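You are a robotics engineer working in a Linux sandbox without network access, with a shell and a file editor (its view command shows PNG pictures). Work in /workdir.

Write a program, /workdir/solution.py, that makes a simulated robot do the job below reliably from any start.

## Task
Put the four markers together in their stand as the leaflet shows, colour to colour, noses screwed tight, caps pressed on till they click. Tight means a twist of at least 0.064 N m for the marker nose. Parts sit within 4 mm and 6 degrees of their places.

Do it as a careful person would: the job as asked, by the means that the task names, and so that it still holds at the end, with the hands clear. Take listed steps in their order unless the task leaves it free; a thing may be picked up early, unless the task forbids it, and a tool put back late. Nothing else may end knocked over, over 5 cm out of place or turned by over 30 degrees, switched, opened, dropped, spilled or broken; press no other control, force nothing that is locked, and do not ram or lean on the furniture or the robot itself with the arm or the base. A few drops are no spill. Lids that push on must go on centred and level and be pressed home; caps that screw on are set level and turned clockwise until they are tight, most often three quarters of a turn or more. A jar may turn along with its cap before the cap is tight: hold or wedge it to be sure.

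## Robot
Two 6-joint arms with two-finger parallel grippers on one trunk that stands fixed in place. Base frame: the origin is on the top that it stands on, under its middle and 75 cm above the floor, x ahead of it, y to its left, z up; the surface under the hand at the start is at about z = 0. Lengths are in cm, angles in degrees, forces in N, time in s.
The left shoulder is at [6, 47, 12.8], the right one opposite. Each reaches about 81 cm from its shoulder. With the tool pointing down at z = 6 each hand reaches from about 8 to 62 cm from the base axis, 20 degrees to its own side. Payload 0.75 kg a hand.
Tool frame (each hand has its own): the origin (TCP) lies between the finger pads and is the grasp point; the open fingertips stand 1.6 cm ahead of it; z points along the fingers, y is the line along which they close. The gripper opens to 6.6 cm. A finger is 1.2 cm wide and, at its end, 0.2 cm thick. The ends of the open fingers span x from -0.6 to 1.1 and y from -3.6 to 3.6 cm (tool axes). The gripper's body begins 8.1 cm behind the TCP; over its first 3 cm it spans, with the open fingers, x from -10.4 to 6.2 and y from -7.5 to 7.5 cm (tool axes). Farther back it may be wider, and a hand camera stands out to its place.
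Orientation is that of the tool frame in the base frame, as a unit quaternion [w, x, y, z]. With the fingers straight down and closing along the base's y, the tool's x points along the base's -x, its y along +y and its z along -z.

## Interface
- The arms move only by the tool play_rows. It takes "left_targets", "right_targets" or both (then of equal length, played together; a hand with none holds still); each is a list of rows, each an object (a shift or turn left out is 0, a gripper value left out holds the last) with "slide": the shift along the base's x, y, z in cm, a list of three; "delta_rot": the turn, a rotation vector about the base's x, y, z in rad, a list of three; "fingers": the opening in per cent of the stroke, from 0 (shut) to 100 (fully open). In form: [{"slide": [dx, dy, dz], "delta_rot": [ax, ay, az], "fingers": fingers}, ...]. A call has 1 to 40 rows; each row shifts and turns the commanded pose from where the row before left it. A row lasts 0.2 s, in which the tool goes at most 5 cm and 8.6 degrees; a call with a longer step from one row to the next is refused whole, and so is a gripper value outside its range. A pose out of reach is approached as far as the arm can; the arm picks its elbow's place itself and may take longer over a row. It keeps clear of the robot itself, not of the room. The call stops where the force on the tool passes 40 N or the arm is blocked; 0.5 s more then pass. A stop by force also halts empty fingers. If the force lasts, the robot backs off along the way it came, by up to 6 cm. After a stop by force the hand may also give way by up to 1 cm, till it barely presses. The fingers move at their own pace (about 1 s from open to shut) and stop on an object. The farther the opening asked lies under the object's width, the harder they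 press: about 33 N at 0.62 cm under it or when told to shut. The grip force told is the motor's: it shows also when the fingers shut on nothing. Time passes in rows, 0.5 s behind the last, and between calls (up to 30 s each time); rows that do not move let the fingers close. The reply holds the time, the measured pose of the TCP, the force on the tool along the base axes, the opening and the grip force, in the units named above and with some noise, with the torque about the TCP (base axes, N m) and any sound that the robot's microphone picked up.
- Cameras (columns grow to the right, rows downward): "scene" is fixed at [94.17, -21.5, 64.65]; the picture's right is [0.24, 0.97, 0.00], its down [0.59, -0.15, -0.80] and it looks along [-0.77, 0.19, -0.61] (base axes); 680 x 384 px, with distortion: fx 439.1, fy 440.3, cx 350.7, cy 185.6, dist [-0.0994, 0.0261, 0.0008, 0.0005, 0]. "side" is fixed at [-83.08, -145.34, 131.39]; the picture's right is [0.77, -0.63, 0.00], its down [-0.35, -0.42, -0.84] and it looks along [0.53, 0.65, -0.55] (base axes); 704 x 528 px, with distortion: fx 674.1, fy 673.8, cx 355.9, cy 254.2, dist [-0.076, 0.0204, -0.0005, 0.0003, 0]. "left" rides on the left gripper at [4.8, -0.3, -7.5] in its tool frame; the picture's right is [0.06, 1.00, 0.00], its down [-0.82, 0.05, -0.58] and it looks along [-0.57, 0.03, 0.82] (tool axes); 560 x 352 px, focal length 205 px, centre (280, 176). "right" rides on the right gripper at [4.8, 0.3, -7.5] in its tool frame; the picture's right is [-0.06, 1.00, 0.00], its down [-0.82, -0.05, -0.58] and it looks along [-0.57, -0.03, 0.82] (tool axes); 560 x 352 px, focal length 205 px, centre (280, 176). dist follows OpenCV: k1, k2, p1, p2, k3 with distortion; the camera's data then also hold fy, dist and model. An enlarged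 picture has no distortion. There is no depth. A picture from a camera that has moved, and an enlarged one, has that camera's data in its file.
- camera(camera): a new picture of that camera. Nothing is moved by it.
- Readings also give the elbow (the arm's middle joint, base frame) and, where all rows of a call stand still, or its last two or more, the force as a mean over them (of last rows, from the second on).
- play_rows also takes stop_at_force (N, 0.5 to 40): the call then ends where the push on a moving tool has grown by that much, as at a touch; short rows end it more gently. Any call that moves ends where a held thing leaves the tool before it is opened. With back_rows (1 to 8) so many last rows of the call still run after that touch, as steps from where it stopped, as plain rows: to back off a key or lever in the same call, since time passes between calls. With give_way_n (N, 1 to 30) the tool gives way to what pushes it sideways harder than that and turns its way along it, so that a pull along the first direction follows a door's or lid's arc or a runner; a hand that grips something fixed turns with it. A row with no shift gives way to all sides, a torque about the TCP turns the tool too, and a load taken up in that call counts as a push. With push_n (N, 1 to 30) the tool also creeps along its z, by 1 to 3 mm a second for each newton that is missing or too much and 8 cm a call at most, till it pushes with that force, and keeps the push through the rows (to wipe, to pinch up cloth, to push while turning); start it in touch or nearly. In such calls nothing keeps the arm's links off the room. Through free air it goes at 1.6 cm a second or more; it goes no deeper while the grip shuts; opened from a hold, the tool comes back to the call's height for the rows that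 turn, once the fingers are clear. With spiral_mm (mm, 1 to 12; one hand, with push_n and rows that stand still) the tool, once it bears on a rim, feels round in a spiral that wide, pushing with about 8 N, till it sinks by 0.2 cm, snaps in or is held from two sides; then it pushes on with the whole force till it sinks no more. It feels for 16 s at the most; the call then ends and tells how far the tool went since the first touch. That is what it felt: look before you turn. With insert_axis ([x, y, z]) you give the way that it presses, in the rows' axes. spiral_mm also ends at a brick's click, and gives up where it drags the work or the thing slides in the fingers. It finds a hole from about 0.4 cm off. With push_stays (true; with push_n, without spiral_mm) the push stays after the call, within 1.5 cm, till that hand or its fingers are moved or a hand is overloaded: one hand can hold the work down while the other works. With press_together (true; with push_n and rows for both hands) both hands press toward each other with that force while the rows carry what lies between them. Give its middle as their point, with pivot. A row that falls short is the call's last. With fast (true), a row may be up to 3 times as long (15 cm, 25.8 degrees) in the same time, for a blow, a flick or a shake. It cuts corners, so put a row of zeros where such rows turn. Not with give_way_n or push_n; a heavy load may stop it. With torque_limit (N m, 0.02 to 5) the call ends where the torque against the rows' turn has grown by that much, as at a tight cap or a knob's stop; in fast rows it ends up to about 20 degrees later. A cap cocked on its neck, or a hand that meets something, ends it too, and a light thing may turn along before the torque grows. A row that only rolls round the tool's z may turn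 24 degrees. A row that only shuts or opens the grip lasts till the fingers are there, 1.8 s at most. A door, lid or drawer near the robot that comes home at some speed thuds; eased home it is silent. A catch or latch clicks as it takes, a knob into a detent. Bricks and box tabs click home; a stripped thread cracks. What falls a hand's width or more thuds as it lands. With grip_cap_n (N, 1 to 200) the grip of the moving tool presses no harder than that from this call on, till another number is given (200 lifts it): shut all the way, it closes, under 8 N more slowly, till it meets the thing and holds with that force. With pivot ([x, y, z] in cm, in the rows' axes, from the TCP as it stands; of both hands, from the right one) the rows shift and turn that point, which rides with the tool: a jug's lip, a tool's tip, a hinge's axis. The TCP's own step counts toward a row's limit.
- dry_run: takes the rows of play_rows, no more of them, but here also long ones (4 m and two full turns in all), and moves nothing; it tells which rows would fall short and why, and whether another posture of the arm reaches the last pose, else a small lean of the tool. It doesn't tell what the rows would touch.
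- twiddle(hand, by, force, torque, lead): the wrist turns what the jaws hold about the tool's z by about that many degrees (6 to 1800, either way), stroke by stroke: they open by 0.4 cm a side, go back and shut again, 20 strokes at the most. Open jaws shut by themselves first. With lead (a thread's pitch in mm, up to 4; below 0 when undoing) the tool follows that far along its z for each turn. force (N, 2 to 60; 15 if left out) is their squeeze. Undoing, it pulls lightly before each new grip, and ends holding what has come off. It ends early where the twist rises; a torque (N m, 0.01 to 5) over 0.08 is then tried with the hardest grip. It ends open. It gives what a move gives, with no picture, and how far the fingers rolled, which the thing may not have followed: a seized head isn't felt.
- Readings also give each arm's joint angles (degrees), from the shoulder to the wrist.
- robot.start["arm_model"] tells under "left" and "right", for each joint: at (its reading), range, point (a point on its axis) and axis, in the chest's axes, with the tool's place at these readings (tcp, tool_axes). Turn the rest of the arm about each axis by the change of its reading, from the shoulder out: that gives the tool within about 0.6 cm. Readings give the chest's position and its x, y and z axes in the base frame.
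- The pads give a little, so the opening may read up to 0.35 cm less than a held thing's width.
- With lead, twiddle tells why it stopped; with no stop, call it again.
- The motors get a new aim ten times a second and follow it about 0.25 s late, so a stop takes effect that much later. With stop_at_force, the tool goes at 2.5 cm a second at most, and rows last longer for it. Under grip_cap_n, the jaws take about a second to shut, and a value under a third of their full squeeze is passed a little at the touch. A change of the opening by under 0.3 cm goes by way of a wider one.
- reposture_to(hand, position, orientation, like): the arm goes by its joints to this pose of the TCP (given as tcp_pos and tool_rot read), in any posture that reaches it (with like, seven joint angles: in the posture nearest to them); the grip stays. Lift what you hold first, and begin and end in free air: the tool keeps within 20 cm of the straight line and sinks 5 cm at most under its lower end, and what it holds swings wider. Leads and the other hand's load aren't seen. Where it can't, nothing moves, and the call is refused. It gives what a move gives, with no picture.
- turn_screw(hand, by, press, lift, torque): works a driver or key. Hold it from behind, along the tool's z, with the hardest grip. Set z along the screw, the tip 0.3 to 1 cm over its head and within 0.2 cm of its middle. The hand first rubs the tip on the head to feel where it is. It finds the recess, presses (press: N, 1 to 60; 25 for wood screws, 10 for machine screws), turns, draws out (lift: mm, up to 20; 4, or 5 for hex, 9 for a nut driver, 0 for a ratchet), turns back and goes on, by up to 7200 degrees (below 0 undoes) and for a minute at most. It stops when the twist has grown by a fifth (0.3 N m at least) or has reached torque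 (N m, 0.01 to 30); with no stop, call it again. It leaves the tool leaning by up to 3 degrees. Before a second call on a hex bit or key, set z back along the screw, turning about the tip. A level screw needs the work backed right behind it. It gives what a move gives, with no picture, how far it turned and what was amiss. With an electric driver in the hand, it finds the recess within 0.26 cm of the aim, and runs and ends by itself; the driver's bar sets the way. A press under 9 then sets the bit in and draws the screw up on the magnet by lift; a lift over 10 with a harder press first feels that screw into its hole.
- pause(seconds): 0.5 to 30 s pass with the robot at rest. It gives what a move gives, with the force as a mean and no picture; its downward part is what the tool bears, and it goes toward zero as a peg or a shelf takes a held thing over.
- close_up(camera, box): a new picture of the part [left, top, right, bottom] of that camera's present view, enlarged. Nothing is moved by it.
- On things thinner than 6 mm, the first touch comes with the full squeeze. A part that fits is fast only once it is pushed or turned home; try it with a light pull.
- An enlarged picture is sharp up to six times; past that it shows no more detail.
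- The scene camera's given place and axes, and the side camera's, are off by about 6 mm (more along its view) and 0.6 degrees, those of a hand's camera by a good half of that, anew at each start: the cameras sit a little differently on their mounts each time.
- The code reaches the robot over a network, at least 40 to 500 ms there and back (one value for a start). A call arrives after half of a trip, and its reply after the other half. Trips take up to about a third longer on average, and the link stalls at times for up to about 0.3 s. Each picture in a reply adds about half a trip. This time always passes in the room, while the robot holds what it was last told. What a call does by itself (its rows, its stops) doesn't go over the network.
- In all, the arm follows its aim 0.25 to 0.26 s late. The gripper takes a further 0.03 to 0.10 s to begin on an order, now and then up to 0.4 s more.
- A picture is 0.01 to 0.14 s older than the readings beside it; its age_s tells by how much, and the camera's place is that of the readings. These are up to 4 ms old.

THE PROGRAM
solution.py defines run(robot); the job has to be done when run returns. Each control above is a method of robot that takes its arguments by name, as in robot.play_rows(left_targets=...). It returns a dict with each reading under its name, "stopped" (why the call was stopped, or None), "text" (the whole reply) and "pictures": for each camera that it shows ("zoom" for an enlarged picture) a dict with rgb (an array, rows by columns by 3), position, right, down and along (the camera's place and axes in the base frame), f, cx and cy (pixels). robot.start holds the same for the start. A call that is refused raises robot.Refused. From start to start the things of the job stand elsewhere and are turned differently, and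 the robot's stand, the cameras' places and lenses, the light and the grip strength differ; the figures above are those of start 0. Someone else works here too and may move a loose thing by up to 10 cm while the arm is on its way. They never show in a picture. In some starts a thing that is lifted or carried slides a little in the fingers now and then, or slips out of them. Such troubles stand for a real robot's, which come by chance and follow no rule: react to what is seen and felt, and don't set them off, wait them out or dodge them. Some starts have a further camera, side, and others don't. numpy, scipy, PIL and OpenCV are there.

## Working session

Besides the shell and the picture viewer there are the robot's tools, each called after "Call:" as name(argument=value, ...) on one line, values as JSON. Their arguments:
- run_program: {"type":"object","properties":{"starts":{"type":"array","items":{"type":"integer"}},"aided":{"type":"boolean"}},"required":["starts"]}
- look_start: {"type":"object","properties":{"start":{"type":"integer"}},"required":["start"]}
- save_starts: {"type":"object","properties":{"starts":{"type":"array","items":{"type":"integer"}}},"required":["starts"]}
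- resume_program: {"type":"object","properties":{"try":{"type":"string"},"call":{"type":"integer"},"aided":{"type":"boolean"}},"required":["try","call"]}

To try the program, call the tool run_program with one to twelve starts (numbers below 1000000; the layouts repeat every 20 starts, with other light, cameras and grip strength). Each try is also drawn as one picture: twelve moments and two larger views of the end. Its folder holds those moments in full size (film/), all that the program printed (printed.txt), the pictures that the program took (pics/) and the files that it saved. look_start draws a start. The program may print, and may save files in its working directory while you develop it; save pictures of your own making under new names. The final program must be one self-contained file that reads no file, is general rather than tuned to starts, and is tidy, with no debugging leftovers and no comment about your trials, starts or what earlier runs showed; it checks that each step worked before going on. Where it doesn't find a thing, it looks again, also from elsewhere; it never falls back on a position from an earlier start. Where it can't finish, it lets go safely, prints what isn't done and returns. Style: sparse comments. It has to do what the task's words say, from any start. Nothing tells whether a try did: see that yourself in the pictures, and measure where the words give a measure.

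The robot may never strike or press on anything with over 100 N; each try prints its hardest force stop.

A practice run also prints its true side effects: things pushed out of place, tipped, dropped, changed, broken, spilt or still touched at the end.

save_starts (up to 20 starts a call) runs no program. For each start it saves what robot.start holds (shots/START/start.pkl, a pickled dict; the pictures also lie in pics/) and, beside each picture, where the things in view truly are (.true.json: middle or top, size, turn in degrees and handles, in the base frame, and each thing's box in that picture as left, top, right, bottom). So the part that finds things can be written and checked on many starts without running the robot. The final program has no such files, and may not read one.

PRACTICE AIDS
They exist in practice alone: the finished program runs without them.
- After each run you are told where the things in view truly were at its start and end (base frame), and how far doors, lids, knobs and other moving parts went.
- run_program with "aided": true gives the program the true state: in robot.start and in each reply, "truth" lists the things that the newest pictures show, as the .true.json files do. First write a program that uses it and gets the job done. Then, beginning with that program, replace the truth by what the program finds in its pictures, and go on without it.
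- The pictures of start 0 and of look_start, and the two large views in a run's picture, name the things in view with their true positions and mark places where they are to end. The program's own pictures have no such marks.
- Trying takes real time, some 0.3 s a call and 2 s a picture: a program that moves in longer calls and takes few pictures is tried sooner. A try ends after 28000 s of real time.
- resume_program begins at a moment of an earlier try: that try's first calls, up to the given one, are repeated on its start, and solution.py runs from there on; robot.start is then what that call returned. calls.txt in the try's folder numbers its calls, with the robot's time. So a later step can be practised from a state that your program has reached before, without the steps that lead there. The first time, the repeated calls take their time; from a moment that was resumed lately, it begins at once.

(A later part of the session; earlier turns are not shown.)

```bash
cd /workdir && cut -c1-210 runs/018_start200/notes.txt | head -150
```

```text
  65.2 #41 p18 calibration [2.  2.7 1.5 1.7 1.8 1.3 1.9 1.4 3.8 0.7 2.4 1.2 0.9] [27.56  2.83  3.7 ]
  65.2 #42 p19 stand [27.56  2.83  3.7 ] -93.74396455712491 0.9925876010781671
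  65.2 #42 p19   rack red cartridge 24.7 0.82
  65.2 #42 p19   rack red barrel 11.4 0.81
  65.2 #42 p19   rack blue barrel 12.1 0.81
  65.2 #42 p19   rack green barrel 10.4 0.80
  65.2 #42 p19   rack green cartridge 19.4 0.78
  65.2 #42 p19   rack black barrel 9.9 0.80
  65.2 #42 p19   rack blue cartridge 18.2 0.77
  65.2 #42 p19   rack black cartridge 14.1 0.79
  65.2 #42 p19 stock [52.86  3.7   0.7 ] [array([33.6, 25.6,  0. ]), array([ 33.6, -21.6,   0. ])] [] [('green cap', [47.9, -19.7, 1.2])]
  65.2 #42 p19 pick green barrel [30.7  28.8   5.55] left lean 15 spin 330
  94.6 #44 p20  sight green barrel [0.03 0.14 0.01] [-0.01 -0.    1.  ] share 0.85 agree 1.00
 100.5 #47 p20  at grip [ 0.1   0.03 -0.27]
 103.2 #49 p20 insert green barrel [27.51 -7.09  3.7 ] spin 285
 117.7 #54 p22   stand [0.94] [275] [-0.09  0.01 -0.  ]
 117.7 #54 p22   guesses [0.84 0.85] [-0.  0. -0.]
 117.7 #54 p22   align [0.83 0.96] agree 0.97 slid [ 0.08 -0.09 -0.01] tilt [0.28 0.26] miss [ 0.12 -0.06  2.98] tool [-0.05 -0.03  0.11]
 122.6 #58 p24   stand [0.95] [282] [-0.03 -0.01 -0.  ]
 122.6 #58 p24   guesses [0.84 0.83] [ 0.  0. -0.]
 122.6 #58 p24   align [0.82 0.94] agree 0.97 slid [0.   0.   0.01] tilt [ 0.03 -0.35] miss [ 0.02 -0.11  1.34] tool [-0.04 -0.03  0.12]
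 126.7 #61 p24    over [-0.2   1.46 -3.24]
 128.2 #62 p24    over [ 1.79 -2.71 -0.53]
 132.5 #66 p24    over [ 0.18 -1.46 -2.84]
 138.0 #71 p24    over [ 0.12 -0.46  2.32]
 139.3 #72 p24    enter [ 1.08 -1.17  8.03] None [1.8, -4.4, 1.0]
 142.7 #74 p24   sink short 0.08 stopped in row 1 (left hand): the force on the tool changed by as much as was asked; the commanded pose now lies on the row's line, as far along as the tool got False [0.0, 1.4,
 145.8 #77 p25   stand [0.93] [210] [ 0.01 -0.03  0.  ]
 145.8 #77 p25  inspect green barrel [-0.    0.05 -0.04] [2.14 0.61] share 0.87 agree 0.88
 145.8 #77 p25 pick blue barrel [42.3  28.8   5.55] left lean 15 spin 330
 151.9 #79 p26  sight blue barrel [-0.    0.17  0.01] [-0.01  0.    1.  ] share 0.86 agree 1.00
 159.7 #83 p26  at grip [ 0.07 -0.09  0.12]
 162.3 #85 p26 insert blue barrel [27.84 -0.55  3.7 ] spin 300
 170.2 #90 p28   stand [0.97] [379] [-0.04  0.02 -0.  ]
 170.2 #90 p28   guesses [0.84 0.84] [0. 0. 0.]
 170.2 #90 p28   align [0.82 0.97] agree 0.99 slid [ 0.13  0.05 -0.08] tilt [ 0.31 -1.42] miss [ 0.02 -0.04  7.85] tool [-0.03 -0.12  0.  ]
 177.4 #95 p30   stand [0.98] [380] [-0.01  0.03 -0.  ]
 177.4 #95 p30   guesses [0.86 0.84] [ 0. -0. -0.]
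 177.4 #95 p30   align [0.81 0.95] agree 0.98 slid [-0.01  0.    0.02] tilt [-0.04  0.22] miss [-0.04 -0.1   1.37] tool [-0.05 -0.05 -0.02]
 182.7 #99 p30    over [-0.3   0.29 -0.97]
 184.7 #100 p30    enter [-0.05 -0.57  5.66] None [0.5, -1.1, 1.4]
 186.8 #101 p30   sink short 0.06 None False [1.0, -1.1, 2.9]
 189.6 #104 p31   stand [0.96] [262] [-0.08 -0.08 -0.  ]
 189.6 #104 p31  inspect blue barrel [-0.01 -0.01  0.08] [ 0.15 -0.31] share 0.79 agree 0.89
 189.6 #104 p31 pick red barrel [24.9  28.8   5.55] left lean 0 spin 225
 195.4 #106 p32  sight red barrel [-0.04  0.14  0.01] [-0. -0.  1.] share 0.88 agree 1.00
 199.5 #108 p32  at grip [-0.05 -0.02 -0.23]
 202.2 #110 p32 insert red barrel [28.14  6.02  3.7 ] spin 225
 231.5 #117 p34   stand [0.99] [318] [ 0.25  0.06 -0.  ]
 231.5 #117 p34   guesses [0.82 0.84] [ 0.  0. -0.]
 231.5 #117 p34   align [0.81 1.  ] agree 0.95 slid [ 0.   -0.   -0.02] tilt [0.06 0.09] miss [-0.01  0.06  7.69] tool [ 0.14 -0.06  0.06]
 236.9 #121 p36   stand [0.96] [292] [ 0.02 -0.02 -0.  ]
 236.9 #121 p36   guesses [0.85 0.85] [0. 0. 0.]
 236.9 #121 p36   align [0.9  0.96] agree 0.96 slid [-0.  0.  0.] tilt [-0.47  0.21] miss [-0.02 -0.02  1.4 ] tool [ 0.14 -0.05  0.06]
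 241.2 #124 p36    over [-0.19  0.94 -2.49]
 244.6 #127 p36    over [ 0.51  0.04 -2.54]
 246.8 #128 p36    enter [0.82 0.82 3.76] None [-0.5, 0.0, 1.2]
 248.9 #129 p36   sink short 0.07 None False [-0.1, -0.8, 1.7]
 251.6 #132 p37   stand [0.88] [182] [ 0.11 -0.04 -0.  ]
 251.6 #132 p37  inspect red barrel [-0.04  0.01 -0.04] [-1.76  1.57] share 0.94 agree 0.92
 251.6 #132 p37 pick black barrel [36.5  28.8   5.55] left lean 0 spin 240
 256.8 #134 p38  sight black barrel [-0.03  0.12  0.01] [ 0. -0.  1.] share 0.91 agree 1.00
 264.4 #138 p38  at grip [-0.15  0.1  -0.1 ]
 267.1 #140 p38 insert black barrel [28.94 12.62  3.7 ] spin 75
 278.3 #145 p40   stand [0.91] [211] [-0.08  0.08 -0.  ]
 278.3 #145 p40   guesses [0.83 0.82] [-0. -0. -0.]
 278.3 #145 p40   align [0.87 1.  ] agree 0.94 slid [ 0.02  0.   -0.01] tilt [ 0.27 -0.39] miss [ 0.03 -0.12  7.57] tool [ 0.14 -0.07 -0.02]
 282.1 #148 p42   stand [1.] [203] [ 0.05  0.03 -0.  ]
 282.1 #148 p42   guesses [0.9  0.88] [-0. -0. -0.]
 282.1 #148 p42   align [0.86 0.97] agree 0.94 slid [ 0.01 -0.01 -0.03] tilt [-0.07 -0.21] miss [-0.09  0.13  1.25] tool [ 0.14  0.01 -0.07]
 286.4 #151 p42    over [ 0.31 -0.32 -3.5 ]
 288.7 #152 p42    enter [-0.28  0.49  6.39] None [-0.1, -0.3, 1.6]
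 291.6 #154 p42   sink short 0.09 None False [0.8, -0.8, 1.9]
 294.2 #157 p43   stand [0.98] [116] [ 0.1  -0.04 -0.  ]
 294.2 #157 p43  inspect black barrel [-0.01  0.02 -0.03] [-2.02  1.57] share 0.90 agree 0.89
 294.2 #157 p43 pick green cartridge [36.5 21.8  6.1] left lean 28 spin 90
 302.9 #160 p44  sight green cartridge [ 0.01  0.05 -0.  ] [ 0. -0.  1.] share 0.99 agree 1.00
 306.8 #162 p44  at grip [ 0.07 -0.01 -0.05]
 309.4 #164 p44 insert green cartridge [28.09 -6.92 10.25] spin 285
 318.5 #166 p44     ! ["right hand out of reach, approached as far as the arm can: row 4 (row 4: the arm can't take that pose from this posture; short by 2.8 cm and 7.0 degrees)"] None
 318.5 #166 p44 TROUBLE the right arm was stopped: out of reach
 350.5 #186 p51 stand [27.54  2.79  3.7 ] -93.91702735474328 0.975925925925926
 350.5 #186 p51   rack red cartridge 4.9 0.82
 350.5 #186 p51   rack blue cartridge 4.7 0.78
 350.5 #186 p51   rack blue barrel -1.3 0.00
 350.5 #186 p51   rack black cartridge 0.6 0.69
 350.5 #186 p51   rack black barrel 0.1 0.67
 350.5 #186 p51   rack green cartridge -6.7 0.00
 350.5 #186 p51   rack red barrel -2.2 0.00
 350.5 #186 p51   rack green barrel -2.0 0.00
 350.5 #186 p51 stock [52.76  3.55  0.7 ] [array([33.6, 25.2,  0. ]), array([ 33.6, -21.6,   0. ])] [] [('green cap', [47.8, -19.7, 1.2]), ('black cartridge', [51.2, 47.7, 0.7])]
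 350.5 #186 p51 insert green cartridge [27.82 -6.98 10.25] spin 285
 376.6 #192 p53   stand [0.95] [218] [-0.15  0.06 -0.  ]
 376.6 #192 p53   guesses [0.88 0.88] [ 0.  0. -0.]
 376.6 #192 p53   align [0.89 0.96 0.76] agree 0.93 slid [ 0.1  -0.06 -0.13] tilt [ 0.25 -0.16] miss [ 0.41 -0.05  2.91] tool [ 0.01 -0.19 -0.03]
 380.1 #195 p55   stand [0.93] [216] [ 0.04 -0.08 -0.  ]
 380.1 #195 p55   guesses [0.77 0.78] [-0.  0. -0.]
 380.1 #195 p55   align [0.86 0.95 0.82] agree 0.92 slid [-0.11 -0.    0.14] tilt [0.32 0.34] miss [0.01 0.22 1.36] tool [-0.02 -0.05  0.05]
 386.5 #200 p55    over [-0.96 -0.63 -2.13]
 389.9 #203 p55    over [-0.04 -0.15 -3.  ]
 392.0 #204 p55    enter [ 0.63 -1.64  8.65] None [2.6, -5.9, 1.3]
 396.8 #205 p55   sink short 0.02 None False [1.0, -0.6, 1.3]
 399.2 #208 p56   stand [0.94] [205] [-0.08 -0.04 -0.  ]
 399.2 #208 p56  inspect green cartridge [ 0.   -0.01 -0.1 ] [ 0.15 -0.61] share 0.85 agree 0.00
 399.2 #208 p56 pick blue cartridge [24.9 22.   6.1] left lean 15 spin 300
 404.5 #210 p57  sight blue cartridge [-0.01  0.    0.01] [ 0.   -0.01  1.  ] share 0.91 agree 1.00
 411.9 #214 p57  at grip [-0.01 -0.16  0.01]
 414.6 #216 p57 insert blue cartridge [27.74 -0.67 10.25] spin 300
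 421.2 #221 p59   stand [0.97] [319] [ 0.11  0.09 -0.  ]
 421.2 #221 p59   guesses [0.95 0.95] [ 0. -0.  0.]
 421.2 #221 p59   align [0.95 0.99 0.84] agree 0.95 slid [ 0.02  0.09 -0.1 ] tilt [-0.25 -0.62] miss [ 0.06 -0.3   2.96] tool [ 0.07 -0.11  0.05]
 428.1 #226 p61   stand [0.95] [321] [-0.03  0.04 -0.  ]
 428.1 #226 p61   guesses [0.96 0.96] [-0.  0. -0.]
 428.1 #226 p61   align [0.97 0.94 0.86] agree 0.96 slid [-0.02 -0.02  0.03] tilt [0.08 0.23] miss [-0.07 -0.13  1.42] tool [ 0.02 -0.11  0.02]
 433.9 #230 p61    over [ 0.12  0.26 -2.52]
 436.0 #231 p61    enter [ 0.66 -0.55  6.47] None [3.3, -7.1, 1.6]
 441.7 #233 p61   sink short -0.13 None False [1.9, -3.3, 1.4]
 444.3 #236 p62   stand [0.92] [226] [-0.11 -0.03 -0.  ]
 444.3 #236 p62  inspect blue cartridge [ 0.   -0.01 -0.06] [-0.01 -0.37] share 0.91 agree 0.00
 444.3 #236 p62 pick red cartridge [42.3 22.   6.1] left lean 0 spin 240
 449.9 #238 p63  sight red cartridge [0.04 0.03 0.  ] [-0.   -0.01  1.  ] share 0.93 agree 1.00
 457.3 #242 p63  at grip [-0.1  -0.16 -0.04]
 459.7 #244 p63 insert red cartridge [27.81  6.36 10.25] spin 270
 466.1 #249 p65   stand [0.99] [299] [ 0.22  0.03 -0.  ]
 466.1 #249 p65   guesses [0.86 0.86] [ 0. -0. -0.]
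 466.1 #249 p65   align [0.92 1.   0.63] agree 0.89 slid [-0.09  0.14 -0.03] tilt [-1.15  0.31] miss [0.19 0.13 2.98] tool [-0.   -0.04  0.02]
 473.1 #254 p67   stand [1.] [288] [-0.02  0.02 -0.  ]
 473.1 #254 p67   guesses [0.92 0.92] [-0. -0.  0.]
 473.1 #254 p67   align [0.93 1.   0.66] agree 0.87 slid [ 0.   -0.01  0.01] tilt [ 0.03 -0.46] miss [0.08 0.16 1.3 ] tool [ 0.02 -0.01  0.03]
 478.6 #258 p67    over [ 0.09  0.65 -2.14]
 481.1 #260 p67    over [ 0.4  -0.37 -3.31]
 483.4 #261 p67    enter [-0.22  0.71 -0.24] stopped in row 8 (left hand): the force on the tool changed by as much as was asked; the commanded pose now lies on the row's line, as far along as the tool got [1.2
 486.3 #265 p69   stand [1.] [293] [ 0.02  0.01 -0.  ]
 486.3 #265 p69   guesses [0.95 0.95] [-0. -0.  0.]
 486.3 #265 p69   align [0.95 1.   0.69] agree 0.87 slid [ 0.01 -0.05 -0.03] tilt [0.03 0.26] miss [-0.12  0.06  1.46] tool [-0.03 -0.05  0.04]
 491.9 #269 p69    over [-0.11  0.08 -2.76]
 494.1 #270 p69    enter [ 0.81 -0.38  6.83] None [3.5, -5.9, 2.0]
 498.9 #271 p69   sink short -0.04 None False [1.2, -1.0, 2.1]
 501.4 #274 p70   stand [0.99] [194] [-0.05  0.06 -0.  ]
 501.4 #274 p70  inspect red cartridge [ 0.01 -0.01  0.07] [0.23 0.05] share 0.87 agree 0.00
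 501.4 #274 p70 pick black cartridge [51.16 47.72  0.65] left lean 66 spin 0
 514.1 #276 p71  sight black cartridge [ 0.94  0.18 -0.01] [ 1.    0.05 -0.  ] share 0.20 agree 0.88
 514.1 #276 p71 TROUBLE the black cartridge is not where it was
 569.4 #309 p84 stand [27.55  2.81  3.7 ] -93.80905094284961 0.9904912836767037
 569.4 #309 p84   rack black cartridge 5.8 0.67
 569.4 #309 p84   rack red barrel -6.6 0.04
 569.4 #309 p84   rack red cartridge -13.6 0.04
 569.4 #309 p84   rack black barrel -8.4 0.02
 569.4 #309 p84   rack green cartridge -16.9 0.00
 569.4 #309 p84   rack blue cartridge -19.4 0.00
```

View /workdir/runs/018_start200/film.png

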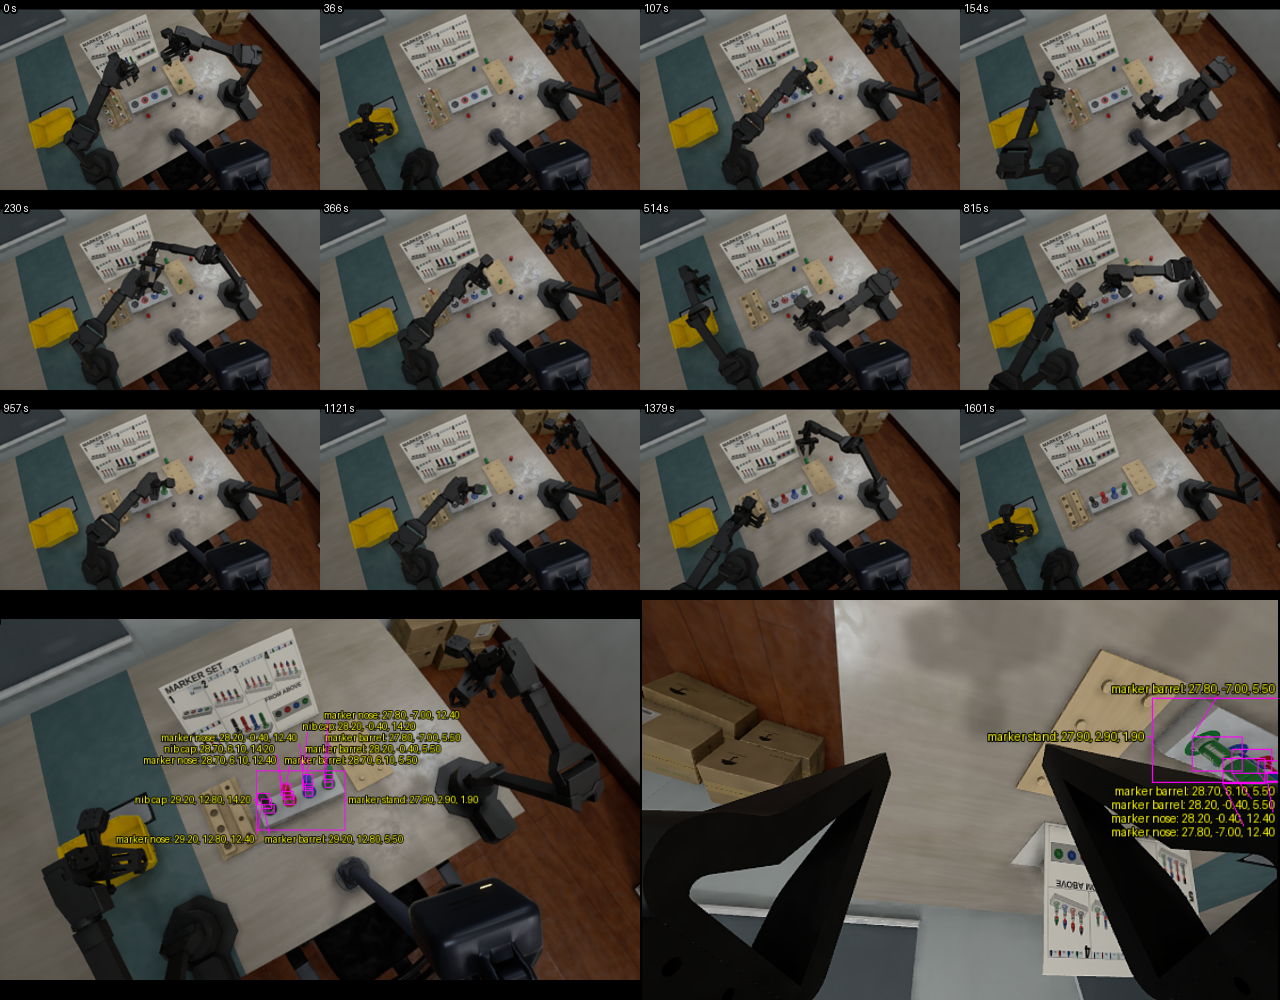

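```bash
cd /workdir && cat > tmp/n.sh <<'EOF'
#!/bin/bash
# n.sh run start [from clock] [to clock]
awk -v a=${3:-0} -v b=${4:-99999} '$1>=a && $1<=b' /workdir/runs/$(printf %03d $1)_start$2/notes.txt | grep -v "  rack\|guesses\|^ *[0-9.]* #[0-9]* p[0-9]*   stand" | sed 's/stopped in row \([0-9]*\) ([a-z]* hand): the force on the tool changed[^[]*got/STOP\1/; s/  */ /g' | cut -c1-190
EOF
chmod +x tmp/n.sh; tmp/n.sh 18 200 600 1610
```

```text
 604.6 #321 p87 align [0.95 0.95 0.66] agree 0.87 slid [-0.08 0.1 -0.14] tilt [0.67 0.71] miss [-0.31 -0.27 3.21] tool [-0.03 0. -0. ]
 608.1 #324 p89 align [0.95 0.96 0.68] agree 0.87 slid [ 0.01 -0.01 0.01] tilt [-0.1 -0.04] miss [-0.05 0.02 1.39] tool [-0.05 0. 0.01]
 612.8 #327 p89 over [-0.25 0.37 -3.49]
 615.1 #328 p89 enter [ 0.1 -1. 7.77] None [1.3, -0.9, 1.5]
 620.2 #330 p89 sink short -0.02 None False [0.6, -3.5, 2.4]
 622.8 #333 p90 inspect black cartridge [-0. -0.02 -0.03] [-0.02 -0.45] share 0.96 agree 0.00
 622.8 #333 p90 pick green nose [ 28.99 -20.09 3.8 ] right lean 0 spin 45
 626.9 #335 p91 sight green nose [-0.07 -0.06 -0. ] [-0.01 -0.01 1. ] share 0.79 agree 0.93
 635.2 #339 p91 at grip [ 0.07 0.05 -0.09]
 637.9 #341 p91 insert green nose [27.42 -7.01 11.7 ] spin 300
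 648.1 #346 p93 align [0.83 0.99 0.84 0.84] agree 0.96 slid [ 0.08 0.01 -0.1 ] tilt [-0.23 0.81] miss [ 0.07 -0.02 2.91] tool [0.1 0.03 0.03]
 651.7 #349 p95 align [0.81 0.98 0.86 0.57] agree 0.94 slid [ 0.03 -0.01 0.02] tilt [ 0.55 -0.68] miss [-0.06 0.18 1.38] tool [0.1 0.01 0.06]
 656.5 #352 p95 over [ 0.18 -0.15 -3.59]
 658.8 #353 p95 enter [0.32 0.45 5.82] None [0.8, 0.5, 2.0]
 663.2 #355 p95 sink short 0.50 STOP3 False [-0.7, -2.3, -2.5]
 666.0 #358 p96 inspect green nose [-0.03 0. 0.6 ] [0.5 0.03] share 0.86 agree 0.99
 666.0 #358 p96 screw green nose right lean 0 211.7089275657644 -88.2910724342356
 671.3 #360 p97 sight green nose [-0.04 -0.05 0.03] [0.01 0.01 1. ] share 0.92 agree 1.00
 679.4 #364 p97 at grip [ 0.15 0.17 -0.25]
 690.9 #369 p97 stroke 8 300 of 300 False w 2.43 [ 0.01 0.1 -0.32] 
 707.8 #376 p97 stroke 8 300 of 300 False w 2.46 [-0.04 0.04 -0.47] 
 724.9 #383 p97 stroke 8 299 of 300 False w 2.50 [ 0.02 0.24 -0.45] 
 743.0 #390 p97 stroke 8 300 of 300 False w 2.42 [-0.02 -0.02 -0.19] 
 758.5 #397 p97 stroke 8 120 of 120 False w 2.41 [ 0.1 0.12 -0.03] 
 770.1 #404 p97 stroke 16 13 of 100 True w 2.40 [ 0.01 0.35 -0.03] stopped in row 3 (right hand): the torque grew by the amount
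 778.7 #410 p97 stroke 16 28 of 100 True w 2.40 [ 0.01 0.35 -0.69] stopped in row 6 (right hand): the torque grew by the amount
 785.5 #415 p98 inspect green nose [-0.08 0.03 -0. ] [-0.15 -0.26] share 0.83 agree 1.00
 785.5 #415 p98 pick blue nose [46.19 -9.14 3. ] right lean 0 spin 180
 793.5 #417 p99 sight blue nose [ 0.06 0.05 -0. ] [ 0.01 -0. 1. ] share 0.84 agree 0.99
 801.7 #421 p99 at grip [ 0.04 -0.19 -0.07]
 804.3 #423 p99 insert blue nose [28. -0.69 11.7 ] spin 195
 816.3 #428 p101 align [0.92 0.98 0.77 0.95] agree 0.99 slid [-0.01 0.01 -0.06] tilt [ 1.2 -0.01] miss [ 0.28 -0.16 3.18] tool [-0.09 -0.02 -0.02]
 819.8 #431 p103 align [0.9 1. 0.84 0.93] agree 0.98 slid [ 0.01 0. -0.01] tilt [ 0.22 -0.15] miss [-0.08 0.03 1.31] tool [-0.05 0.03 -0.04]
 825.4 #435 p103 over [-0.11 0.02 -3.31]
 827.7 #436 p103 enter [0.82 1.34 7.12] None [4.3, 7.2, 0.6]
 831.4 #438 p103 sink short 0.60 STOP3 False [-2.2, -5.1, -1.3]
 835.1 #441 p104 inspect blue nose [-0.14 -0.03 0.37] [-0.88 -0.45] share 0.44 agree 0.92
 835.1 #441 p104 screw blue nose left lean 0 84.75963106412964 -215.24036893587038
 844.7 #444 p105 sight blue nose [ 0.02 -0.25 -0. ] [-0.02 -0. 1. ] share 0.62 agree 1.00
 852.7 #448 p105 at grip [ 0.16 -0.03 0. ]
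 868.1 #454 p105 stroke 8 299 of 300 False w 2.49 [ 0.22 -0.09 -0.14] 
 884.0 #461 p105 stroke 8 299 of 300 False w 2.38 [ 0.35 -0.05 -0.55] 
 899.8 #468 p105 stroke 8 293 of 293 False w 2.39 [ 0.22 -0.02 -0.3 ] 
 912.7 #475 p105 stroke 8 120 of 120 False w 2.40 [0.08 0.08 0.05] 
 926.9 #482 p105 stroke 16 99 of 100 False w 2.44 [ 0.13 -0.31 -0.32] 
 941.3 #489 p105 stroke 16 100 of 100 False w 2.42 [ 0.12 -0.25 -0.91] 
 957.0 #496 p105 stroke 16 100 of 100 False w 2.42 [ 0.12 -0.17 -0.64] 
 969.4 #503 p105 stroke 16 50 of 100 True w 2.42 [ 0.32 -0.22 -0.03] stopped in row 10 (left hand): the torque grew by the amount
 980.1 #510 p105 stroke 16 22 of 100 True w 2.43 [ 0.4 -0.14 -0.58] stopped in row 5 (left hand): the torque grew by the amount 
 986.9 #515 p106 inspect blue nose [-0.01 -0.01 0.04] [-0.19 0.29] share 0.83 agree 0.96
 986.9 #515 p106 pick red nose [19.14 8.45 3. ] left lean 0 spin 195
 992.3 #517 p107 sight red nose [-0.07 0.06 0. ] [ 0. -0. 1.] share 0.87 agree 0.97
 997.0 #519 p107 at grip [-0.03 -0.18 0.01]
 999.4 #521 p107 insert red nose [28.13 6.09 11.7 ] spin 225
1008.2 #526 p109 align [0.67 1. 0.76 0.83] agree 0.98 slid [-0.17 -0.08 -0.05] tilt [ 0.71 -0.66] miss [-0.17 0.01 2.72] tool [0.19 0.08 0.02]
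1011.7 #529 p111 align [0.85 0.99 0.84 0.96] agree 0.99 slid [ 0.15 0.12 -0.04] tilt [-0.51 2.02] miss [ 0. -0.04 1.62] tool [ 0.06 -0.04 0.02]
1015.1 #532 p113 align [0.82 0.98 0.83 0.9 ] agree 0.98 slid [-0.03 -0.02 0.01] tilt [-0.02 -0.32] miss [ 0.01 -0.02 1.32] tool [ 0.04 -0.01 0.02]
1019.8 #535 p113 over [-0.37 0.98 -2.33]
1023.1 #538 p113 over [ 0.43 -0.01 -1.35]
1025.0 #539 p113 enter [ 0.32 -0.15 4.22] None [0.8, -1.3, 2.9]
1029.6 #541 p113 sink short 0.40 STOP3 False [0.3, 0.6, -2.9]
1032.5 #544 p114 inspect red nose [0.04 0.04 0.65] [ 0.54 -0.48] share 0.83 agree 0.99
1032.5 #544 p114 screw red nose left lean 0 88.65128364514588 -211.34871635485413
1040.0 #547 p115 sight red nose [-0.07 0.04 0. ] [ 0. -0. 1.] share 0.86 agree 1.00
1044.6 #549 p115 at grip [ 0.09 -0.02 -0.09]
1057.7 #555 p115 stroke 8 300 of 300 False w 2.45 [ 0.03 -0.1 -0.05] 
1073.5 #562 p115 stroke 8 299 of 300 False w 2.39 [ 0.13 -0.07 -0.38] 
1089.7 #569 p115 stroke 8 299 of 300 False w 2.46 [-0.12 -0.01 -0.46] 
1106.5 #576 p115 stroke 8 299 of 300 False w 2.50 [ 0.11 -0.18 -0.59] 
1120.8 #583 p115 stroke 8 119 of 120 False w 2.39 [ 0.03 -0.22 -0.63] 
1132.0 #590 p115 stroke 16 16 of 100 True w 2.40 [ 0.13 -0.23 -0.35] stopped in row 4 (left hand): the torque grew by the amount 
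1142.9 #597 p115 stroke 16 38 of 100 True w 2.42 [ 0.29 -0.48 -0.7 ] stopped in row 8 (left hand): the torque grew by the amount 
1149.4 #602 p116 inspect red nose [ 0.03 -0.01 0.05] [-0.32 0.25] share 0.83 agree 0.98
1149.4 #602 p116 pick black nose [ 19.75 -22.74 3. ] right lean 28 spin 180
1156.4 #604 p117 sight black nose [ 0.02 -0.03 0. ] [0. 0. 1.] share 0.80 agree 0.98
1162.8 #607 p117 at grip [ 0.16 -0.01 -0.05]
1165.5 #609 p117 insert black nose [28.9 12.92 11.7 ] spin 60
1179.6 #615 p119 align [0.8 0.99 0.79 0.96] agree 0.99 slid [ 0.02 0.01 -0.04] tilt [0.36 0.68] miss [0.11 0.03 2.63] tool [-0.09 0.04 0.06]
1183.5 #618 p121 align [0.81 0.99 0.82 0.96] agree 0.99 slid [-0.01 0. 0.02] tilt [-0.33 0.23] miss [-0.03 0.05 1.22] tool [-0.09 0.06 0.14]
1188.3 #621 p121 over [ 0.65 1.22 -3.16]
1191.7 #624 p121 over [ 0.7 1.57 -3.1 ]
1196.0 #628 p121 over [ 0.58 0.33 -2.93]
1197.9 #629 p121 enter [ 0.42 -0.24 2.39] STOP6 [2.2, 7.6, 1.1]
1201.0 #633 p123 align [0.81 1. 0.84 0.87] agree 0.99 slid [-0.01 -0. 0.01] tilt [-0.05 -0.3 ] miss [ 0.06 -0.02 1.6 ] tool [-0.08 0.04 0.15]
1207.7 #638 p123 over [-0.06 0.41 1.39]
1209.3 #639 p123 enter [-0.28 -0.07 4.31] None [2.8, 8.4, 1.0]
1212.8 #641 p123 sink short 0.86 STOP2 False [-1.9, -5.8, -1.7]
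1217.8 #646 p125 align [0.8 1. 0.81 0.87] agree 0.98 slid [ 0. 0. -0.01] tilt [-0.19 -0.08] miss [-0.11 0.05 1.52] tool [-0.11 0.04 0.13]
1223.5 #650 p125 over [-0.56 0.62 -2.28]
1227.8 #654 p125 over [-0.29 0.09 -2.17]
1230.0 #655 p125 enter [0.12 0.59 7.67] None [2.9, 9.0, -0.1]
1234.5 #657 p125 sink short 0.50 STOP2 False [-1.4, -6.5, -1.8]
1237.8 #660 p126 inspect black nose [0.05 0.07 0.61] [-0.48 0.5 ] share 0.82 agree 0.97
1237.8 #660 p126 screw black nose left lean 0 93.52672155608123 -206.4732784439188
1245.7 #663 p127 sight black nose [-0.01 -0.04 0.02] [-0. 0. 1.] share 0.90 agree 1.00
1253.8 #667 p127 at grip [ 0.01 0.05 -0.18]
1267.0 #673 p127 stroke 8 300 of 300 False w 2.50 [-0.07 -0. -0.4 ] 
1282.7 #680 p127 stroke 8 300 of 300 False w 2.39 [-0.02 -0.09 -0.33] 
1299.6 #687 p127 stroke 8 300 of 300 False w 2.40 [ 0.13 -0.16 -0.48] 
1315.5 #694 p127 stroke 8 299 of 300 False w 2.48 [-0.12 -0.04 -0.4 ] 
1329.5 #701 p127 stroke 8 119 of 120 False w 2.41 [-0.05 -0.28 -0.42] 
1341.4 #708 p127 stroke 16 26 of 100 True w 2.39 [-0.02 -0.13 -0.45] stopped in row 6 (left hand): the torque grew by the amount 
1355.9 #715 p127 stroke 16 65 of 100 True w 2.36 [ 0.18 -0.23 -2.35] stopped in row 12 (left hand): the torque grew by the amount
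1362.4 #720 p128 inspect black nose [-0.03 -0.04 0.02] [-0.35 0.18] share 0.82 agree 0.96
1367.3 #722 p129 end [ 49.75 -19.91 1.18] 0.6998850107192993 0.7108266060260806
1374.8 #724 p130 end [ 45.79 -19.41 1.18] 1.534050703048706 0.8077667700086572
1374.8 #724 p130 pick green cap [ 47.77 -19.66 1.18] right lean 66 spin 15
1379.2 #726 p131 sight green cap [-0.01 0.09 -0.01] [ 0.99 -0.12 -0. ] share 0.75 agree 0.99
1385.1 #729 p131 at grip [ 0.02 -0.32 0.06]
1387.7 #731 p131 insert green cap [27.42 -6.89 15.4 ] spin 150
1399.7 #736 p133 align [0.84 0.98 0.94 0. 0.83] agree 0.99 slid [ 0.05 0.06 -0.13] tilt [0.07 0.41] miss [-0.26 0.48 3.19] tool [-0.17 0.17 0.16]
1404.0 #739 p135 align [0.88 0.99 0.95 0. 0.85] agree 0.99 slid [-0.01 -0.01 -0.01] tilt [ 0.76 -0.09] miss [ 0.09 -0.13 1.64] tool [-0.19 0.11 0.19]
1410.0 #743 p135 over [ 0.08 0.48 -2.79]
1412.1 #744 p135 enter [0.31 0.02 6.49] None [0.7, -0.5, 1.6]
1416.8 #745 p135 ! ['heard: snap'] STOP19
1416.8 #745 p135 sink short 0.29 STOP19 True [-0.9, 0.2, 0.2]
1419.1 #746 p135 press 9 True
1422.2 #749 p136 inspect green cap [-0. 0.04 0.09] [-0.12 -0.73] share 0.95 agree 1.00
1422.2 #749 p136 pick blue cap [ 13.77 -26.15 2. ] right lean 15 spin 180
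1428.1 #751 p137 sight blue cap [ 0.08 -0.05 0. ] [0.01 0. 1. ] share 0.80 agree 0.97
1435.7 #755 p137 at grip [-0.04 0.04 -0.07]
1438.2 #757 p137 insert blue cap [27.91 -0.45 15.4 ] spin 75
1453.8 #763 p139 align [0.9 1. 0.93 0. 0.87] agree 1.00 slid [ 0.05 0.02 -0.12] tilt [-0.24 0.59] miss [-0.08 -0.02 2.76] tool [-0.06 0.08 0.04]
1459.9 #767 p141 align [0.9 1. 0.86 0. 0.83] agree 1.00 slid [ 0. -0.01 0.02] tilt [0.29 0.53] miss [0.11 0.04 1.37] tool [-0.07 0.08 0.08]
1465.5 #770 p141 over [ 0.63 0.56 -3.22]
1467.8 #771 p141 enter [1.03 0.97 2.96] None [2.4, 5.9, 1.5]
1473.6 #772 p141 ! ['heard: snap'] STOP22
1473.6 #772 p141 sink short 0.53 STOP22 True [-1.4, -4.4, -1.8]
1475.9 #773 p141 press 9 True
1479.4 #776 p142 inspect blue cap [ 0.01 -0.04 -0.02] [-0.21 -0.17] share 0.91 agree 0.99
1479.4 #776 p142 pick red cap [ 40.95 -35.66 2. ] right lean 28 spin 135
1485.4 #778 p143 sight red cap [ 0.01 -0.04 -0.01] [ 0.01 -0. 1. ] share 0.76 agree 0.99
1493.1 #782 p143 at grip [-0.19 0.11 0.11]
1495.8 #784 p143 insert red cap [28.33 6.07 15.4 ] spin 75
1503.7 #789 p145 align [0.87 1. 0.88 0. 0.83] agree 0.99 slid [-0. 0.04 0.02] tilt [0.88 0.47] miss [ 0.18 -0.14 3.27] tool [-0.1 0.08 0.13]
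1511.2 #794 p147 align [0.85 1. 0.96 0. 0.83] agree 1.00 slid [-0.02 -0. 0.04] tilt [-0.66 -0.25] miss [-0.29 0.09 1.47] tool [-0.07 0.06 0.14]
1516.4 #797 p147 over [ 0.03 -0.14 -3.38]
1518.8 #798 p147 enter [-0.37 -0.94 5.02] None [0.3, 0.7, 2.4]
1524.8 #800 p147 ! ['heard: snap'] None
1524.8 #800 p147 sink short 0.26 None True [-2.3, -2.5, 6.0]
1527.2 #801 p147 press 9 True
1530.7 #804 p148 inspect red cap [ 0.01 -0.02 -0. ] [-0.49 0.1 ] share 0.87 agree 0.98
1530.7 #804 p148 pick black cap [17.82 -8.71 2. ] left lean 15 spin 315
1540.0 #807 p149 sight black cap [-0.12 0.03 0.01] [-0. 0. 1.] share 0.79 agree 0.98
1547.5 #811 p149 at grip [-0.11 0.01 -0.3 ]
1550.2 #813 p149 insert black cap [28.66 12.59 15.4 ] spin 300
1561.7 #818 p151 align [0.89 1. 0.91 0. 0.85] agree 0.97 slid [-0.02 0. -0.01] tilt [ 0.33 -0.46] miss [-0.41 -0.27 2.77] tool [ 0.03 -0. 0.06]
1568.0 #822 p153 align [0.91 0.99 0.94 0. 0.84] agree 0.96 slid [ 0.01 -0.01 -0.04] tilt [-0.32 -0.04] miss [-0.03 -0.07 1.42] tool [ 0.05 -0.04 0.05]
1574.0 #826 p153 over [-0.4 0.54 -1.94]
1576.2 #827 p153 enter [-0.89 1.13 6.3 ] None [0.7, 0.0, 1.9]
1581.0 #828 p153 ! ['heard: snap'] STOP19
1581.0 #828 p153 sink short 0.32 STOP19 True [-1.2, 0.7, 0.9]
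1583.3 #829 p153 press 9 True
1585.8 #832 p154 inspect black cap [0.01 0.02 0.11] [-0.61 0.04] share 0.90 agree 0.96
```

```bash
cd /workdir && for s in 202 205; do echo == $s; tmp/n.sh 18 $s | grep -v "over \[" | grep -n "TROUBLE" -B14 | head -48 | cut -d' ' -f2- ; done
```

```text
== 202
742.6 #424 p82 stroke 8 300 of 300 False w 2.51 [-0.06 0.24 -0.4 ] 
756.9 #431 p82 stroke 8 119 of 120 False w 2.45 [-0.02 0.18 -0.12] 
769.7 #438 p82 stroke 16 44 of 100 True w 2.41 [ 0.11 0.51 -0.46] stopped in row 9 (right hand): the torque grew by the amount
780.5 #445 p82 stroke 16 28 of 100 True w 2.40 [-0.01 0.47 -0.41] stopped in row 7 (right hand): the torque grew by the amount
786.7 #450 p83 inspect red nose [ 0.04 0.01 -0.07] [-0.16 0.01] share 0.82 agree 0.99
786.7 #450 p83 pick blue nose [ 47.76 -30.89 3. ] right lean 15 spin 255
794.1 #452 p84 sight blue nose [-0.21 0.21 -0.01] [0.01 0.01 1. ] share 0.79 agree 0.99
800.1 #455 p84 at grip [-0.15 -0.03 -0.08]
802.3 #457 p84 insert blue nose [26.41 3.49 11.7 ] spin 60
819.1 #462 p86 align [0.84 0.98 0.84 0.94] agree 0.99 slid [-0.03 -0.02 0.04] tilt [-0.36 -1.41] miss [ 0.23 -0.19 2.98] tool [-0.16 -0.03 0.01]
822.4 #465 p88 align [0.77 0.97 0.84 0.89] agree 0.98 slid [-0. 0.02 -0. ] tilt [-0.18 -0.08] miss [-0.05 0.03 1.49] tool [-0.14 -0.03 0.02]
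829.1 #469 p88 enter [-0.05 -0.37 5.12] None [-0.1, 0.0, 2.0]
833.1 #471 p88 sink short 0.68 STOP2 False [-1.6, -6.0, -1.7]
836.3 #474 p89 inspect blue nose [-0.06 -0.09 0.13] [-0.13 -0.76] share 0.29 agree 0.68
836.3 #474 p89 TROUBLE the blue nose is not on its marker
889.1 #508 p102 stand [27.5 0.4 3.7] 97.06022399175848 0.9957734573119188
889.1 #508 p102 stock [44.39 1.37 0.7 ] [array([28.8, 25.6, 0. ]), array([ 29.2, -21.6, 0. ])] [('nose', 'blue')] []
937.4 #535 p115 stand [27.51 0.39 3.7 ] 97.08772370546934 0.990990990990991
937.4 #535 p115 stock [44.39 1.43 0.7 ] [array([28.8, 25.6, 0. ]), array([ 29.2, -21.6, 0. ])] [('nose', 'blue')] []
997.1 #562 p128 stand [27.53 0.42 3.7 ] 97.22485711570617 0.9792072774528915
997.1 #562 p128 stock [44.36 1.46 0.7 ] [array([28.8, 25.6, 0. ]), array([ 29.2, -21.6, 0. ])] [] []
997.1 #562 p128 TROUBLE no hand can take the blue nose to the stand
--
#643 p159 enter [0.29 0.08 6.42] None [0.7, 1.3, 2.0]
#645 p159 sink short 0.36 STOP1 False [1.0, 2.9, 0.1]
#648 p160 inspect green nose [ 0. -0.02 0.58] [-0.43 -0.03] share 0.81 agree 0.99
#648 p160 screw green nose left lean 0 87.6706783627252 -212.32932163727483
#651 p161 sight green nose [-0.05 -0.01 0.02] [-0.01 0. 1. ] share 0.90 agree 1.00
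#654 p161 at grip [ 0.03 0.06 -0.22]
#659 p161 stroke 8 300 of 300 False w 2.40 [ 0.01 -0.02 -0.27] 
#666 p161 stroke 8 300 of 300 False w 2.37 [ 0.05 0.05 -0.34] 
#673 p161 stroke 8 300 of 300 False w 2.47 [ 0.17 -0.1 -0.31] 
#680 p161 stroke 8 300 of 300 False w 2.43 [ 0.22 -0.08 -0.22] 
#687 p161 stroke 8 120 of 120 False w 2.45 [ 0.18 -0.08 -0.42] 
#694 p161 stroke 16 45 of 100 True w 2.45 [ 0.1 -0.11 -0.29] stopped in row 9 (left hand): the torque grew by the amount 
#700 p161 stroke 16 19 of 100 True w 2.36 [ 0.09 -0.15 -0.19] stopped in row 5 (left hand): the torque grew by the amount 
#705 p162 inspect green nose [-0.02 0.03 0.11] [0.05 0.16] share 0.81 agree 0.99
#705 p162 TROUBLE no hand can take the blue nose to the stand
#739 p175 stand [27.51 0.41 3.7 ] 97.08968215271427 0.9871904355251921
#739 p175 stock [44.38 1.42 0.7 ] [array([28.8, 25.6, 0. ]), array([ 29.2, -21.6, 0. ])] [('nose', 'blue')] []
#766 p188 stand [27.5 0.4 3.7] 97.07130028830258 0.9880903490759754
#766 p188 stock [44.4 1.4 0.7] [array([28.8, 25.2, 0. ]), array([ 29.2, -21.6, 0. ])] [('nose', 'blue')] []
#793 p201 stand [27.51 0.39 3.7 ] 97.11362658468516 0.9815837937384899
#793 p201 stock [44.45 1.42 0.7 ] [array([28.8, 25.2, 0. ]), array([ 29.2, -21.6, 0. ])] [] []
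#793 p201 TROUBLE no hand can take the blue nose to the stand
#826 p214 stand [27.5 0.4 3.7] 97.0867060753416 0.9948186528497409
#826 p214 stock [44.4 1.4 0.7] [array([28.8, 25.6, 0. ]), array([ 28.8, -21.6, 0. ])] [('nose', 'blue')] []
#853 p227 stand [27.51 0.41 3.7 ] 97.12652973194531 0.9883792048929664
== 205
779.7 #445 p84 stroke 8 299 of 300 False w 2.47 [ 0.03 0.1 -0.25] 
793.3 #452 p84 stroke 8 120 of 120 False w 2.40 [ 0.09 0.23 -0.2 ] 
803.9 #459 p84 stroke 16 20 of 100 True w 2.38 [ 0.14 0.3 -0.1 ] stopped in row 5 (right hand): the torque grew by the amount
816.1 #466 p84 stroke 16 56 of 100 True w 2.48 [ 0.25 0.39 -0.16] stopped in row 11 (right hand): the torque grew by the amoun
822.3 #471 p85 inspect red nose [ 0.04 -0.01 -0.12] [-0.05 -0.45] share 0.80 agree 0.99
822.3 #471 p85 pick blue nose [ 34.92 -30.74 3. ] right lean 0 spin 75
825.7 #473 p86 sight blue nose [-0.11 -0.07 -0. ] [-0.01 -0. 1. ] share 0.84 agree 0.98
831.6 #476 p86 at grip [ 0.07 0.01 -0. ]
834.0 #478 p86 insert blue nose [23.16 -4.77 11.7 ] spin 45
843.6 #483 p88 align [0.86 1. 0.82 0.8 ] agree 0.99 slid [-0.02 -0.01 0.14] tilt [ 0.25 -0.15] miss [0.31 0.03 2.75] tool [ 0.08 0.02 -0.01]
847.0 #486 p90 align [0.83 1. 0.78 0.78] agree 0.99 slid [-0.02 0.02 0.05] tilt [-0. 0.09] miss [ 0.1 -0.02 1.3 ] tool [ 0.04 -0.03 -0.03]
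856.3 #493 p90 enter [-0.06 0.21 5.22] None [-0.1, 0.1, 1.0]
861.2 #495 p90 sink short 0.39 STOP3 False [-0.8, -3.9, 0.0]
863.8 #498 p91 inspect blue nose [-0.07 -0.06 0.02] [-0.82 -0.76] share 0.27 agree 0.61
863.8 #498 p91 TROUBLE the blue nose is not on its marker
916.0 #532 p104 stand [26.32 -4.16 3.7 ] -179.69204559056652 0.9455894476504534
916.0 #532 p104 stock [49.94 0.35 0.7 ] [array([32.8, 25.6, 0. ]), array([ 33.2, -21.6, 0. ])] [('nose', 'blue')] []
960.5 #559 p117 stand [26.31 -4.17 3.7 ] -179.59968996670815 0.9574209245742092
960.5 #559 p117 stock [49.97 0.34 0.7 ] [array([32.8, 25.6, 0. ]), array([ 33.2, -21.6, 0. ])] [('nose', 'blue')] []
#586 p130 stand [26.3 -4.17 3.7 ] -179.5929852607654 0.970258787176516
#586 p130 stock [50. 0.34 0.7 ] [array([32.8, 25.6, 0. ]), array([ 33.2, -21.2, 0. ])] [('nose', 'blue')] []
#586 p130 TROUBLE the blue nose was not found
--
#693 p174 enter [-0.18 -0.06 5.46] None [0.4, 0.3, 1.3]
#695 p174 sink short 0.61 STOP2 False [-1.3, 5.0, -0.5]
#698 p175 inspect green nose [ 0.05 -0.11 0.6 ] [ 0.41 -0.66] share 0.78 agree 0.94
#698 p175 screw green nose right lean 0 225.66068843636262 -74.33931156363741
#701 p176 sight green nose [-0.06 -0.03 -0. ] [ 0.01 -0.01 1. ] share 0.85 agree 1.00
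#704 p176 at grip [ 0.03 0.16 -0. ]
#709 p176 stroke 8 300 of 300 False w 2.45 [-0.14 0.1 -0.32] 
#716 p176 stroke 8 299 of 300 False w 2.46 [-0.09 0.14 -0.32] 
#723 p176 stroke 8 300 of 300 False w 2.37 [-0.15 0.12 -0.43] 
#730 p176 stroke 8 299 of 300 False w 2.41 [-0.17 0.23 -0.14] 
#737 p176 stroke 8 120 of 120 False w 2.37 [-0.16 0.11 -0.12] 
#744 p176 stroke 16 18 of 100 True w 2.38 [-0.04 0.31 -0.25] stopped in row 4 (right hand): the torque grew by the amount
#751 p176 stroke 16 19 of 100 True w 2.49 [-0.12 0.45 -0.04] stopped in row 5 (right hand): the torque grew by the amount
#756 p177 inspect green nose [-0.03 0.03 -0.08] [ 0.05 -0.34] share 0.82 agree 0.96
#756 p177 TROUBLE the blue nose was not found
#790 p190 stand [26.29 -4.18 3.7 ] -179.74945854492216 0.9384236453201971
#790 p190 stock [49.91 0.41 0.7 ] [array([32.8, 25.6, 0. ]), array([ 33.2, -21.2, 0. ])] [('nose', 'blue')] []
#817 p203 stand [26.3 -4.19 3.7 ] -179.67437519258027 0.9297501178689298
#817 p203 stock [49.95 0.38 0.7 ] [array([32.8, 25.6, 0. ]), array([ 33.2, -21.2, 0. ])] [('nose', 'blue')] []
#844 p216 stand [26.33 -4.19 3.7 ] -179.63756244998248 0.9593632174277336
#844 p216 stock [49.93 0.4 0.7 ] [array([32.8, 25.6, 0. ]), array([ 33.2, -21.2, 0. ])] [('nose', 'blue')] []
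#844 p216 TROUBLE the blue nose was not found
#877 p229 stand [26.31 -4.17 3.7 ] -179.6758519934833 0.951179820992677
#877 p229 stock [49.94 0.34 0.7 ] [array([32.8, 25.6, 0. ]), array([ 33.2, -21.2, 0. ])] [('nose', 'blue')] []
#904 p242 stand [26.3 -4.17 3.7 ] -179.6966669724965 0.9717425431711146
```

```bash
cd /workdir && tmp/n.sh 18 207 | grep -v "over \[" | grep -n "TROUBLE" -B14 | cut -d' ' -f2- | sed -n '1,16p;48,70p'
```

```text
510.1 #329 p72 enter [ 0.6 -0.64 -1.5 ] STOP7 [-3.1, 5.8, -1.4]
516.6 #335 p74 align [0.9 0.93 0.76] agree 0.99 slid [0.02 0.03 0.01] tilt [ 0.15 -0.62] miss [-0.09 0.04 1.33] tool [ 0.01 -0.14 0.09]
528.7 #344 p74 enter [-0.18 0.24 0.17] STOP7 [-2.0, 3.7, -0.8]
534.8 #350 p76 align [0.91 0.92 0.77] agree 0.99 slid [ 0.01 0.02 -0.01] tilt [ 0.43 -0.33] miss [-0.09 -0.14 1.33] tool [-0.03 -0.14 0.07]
548.2 #360 p76 enter [-1.15 0.41 0.63] STOP8 [-1.9, 3.4, -1.0]
552.9 #365 p78 align [0.9 0.94 0.76] agree 0.99 slid [ 0.02 -0. -0.02] tilt [-0.14 -0.2 ] miss [-0.07 0.03 1.31] tool [-0. -0.13 0.04]
559.9 #370 p78 enter [-0.39 0.56 1.13] STOP6 [-2.7, 3.1, -0.5]
566.5 #376 p80 align [0.92 0.92 0.78] agree 0.99 slid [ 0.03 -0. -0.02] tilt [ 0.12 -0.23] miss [-0.11 0.1 1.45] tool [-0.01 -0.14 0.08]
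573.2 #380 p80 enter [0.26 0.58 0.4 ] STOP7 [-1.7, 4.0, -2.2]
579.8 #386 p82 align [0.9 0.94 0.77] agree 0.99 slid [ 0.04 0. -0.05] tilt [ 0.16 -0.3 ] miss [-0.18 0.36 1.36] tool [-0.01 -0.13 0.06]
586.6 #391 p84 align [0.92 0.93 0.78] agree 0.99 slid [ 0.01 0. -0. ] tilt [ 0.43 -0.2 ] miss [-0.16 -0.25 1.43] tool [-0.02 -0.13 0.05]
605.0 #406 p84 enter [-0.28 0.75 1.06] STOP7 [-1.4, 2.6, -0.6]
611.7 #412 p86 align [0.9 0.93 0.8 ] agree 0.99 slid [ 0.01 -0.01 -0. ] tilt [0.15 0.08] miss [ 0.24 -0.2 1.75] tool [-0.02 -0.16 0.06]
628.2 #425 p86 enter [0.03 0.06 0.81] STOP8 [-1.3, 1.4, 0.4]
629.4 #426 p86 TROUBLE the blue cartridge does not go in
--
--
#864 p181 sink short -0.06 None False [0.3, 0.0, 2.0]
#867 p182 inspect black cartridge [ 0. 0.01 -0.08] [0.32 0.58] share 0.93 agree 0.00
#867 p182 pick blue cartridge [13.79 4.19 5.3 ] right lean 15 spin 60
#869 p183 sight blue cartridge [0.02 0.19 0.01] [0. 0.01 1. ] share 0.79 agree 1.00
#873 p183 at grip [-0.15 0.08 -0.09]
#875 p183 insert blue cartridge [35.02 -7.05 10.25] spin 30
#881 p185 align [0.99 0.99 0.46] agree 0.99 slid [ 0.02 0.05 -0.37] tilt [-0.82 -0.7 ] miss [-0.12 0.02 3.52] tool [-0.04 0.1 -0.01]
#885 p187 align [0.92 0.98 0.86] agree 0.99 slid [ 0.02 0. -0.07] tilt [0.4 0.22] miss [0.33 0.28 1.59] tool [-0. 0.16 -0. ]
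#888 p189 align [0.91 0.99 0.88] agree 0.99 slid [ 0.01 -0.01 0.07] tilt [0.23 0.13] miss [-0.1 0.03 1.35] tool [-0.03 0.18 0.01]
#898 p189 enter [ 0.23 -0.08 4.93] None [4.0, 5.6, 1.9]
#899 p189 sink short -0.01 None False [0.1, 0.1, 2.2]
#902 p190 inspect blue cartridge [ 0. 0. -0.02] [0.36 0.24] share 0.91 agree 0.00
#902 p190 pick green nose [22.7 -5.41 3. ] right lean 0 spin 300
#904 p191 sight green nose [ 0.04 -0.02 0. ] [0.02 0. 1. ] share 0.84 agree 0.98
#908 p191 TROUBLE the fingers did not get around the green nose
```

```bash
cd /workdir && timeout 100 python3 tmp/lg.py 18:202 88 89 18:205 90 91 18:200 104 18:207 73 74 82 189
```

```text
(no output)
```

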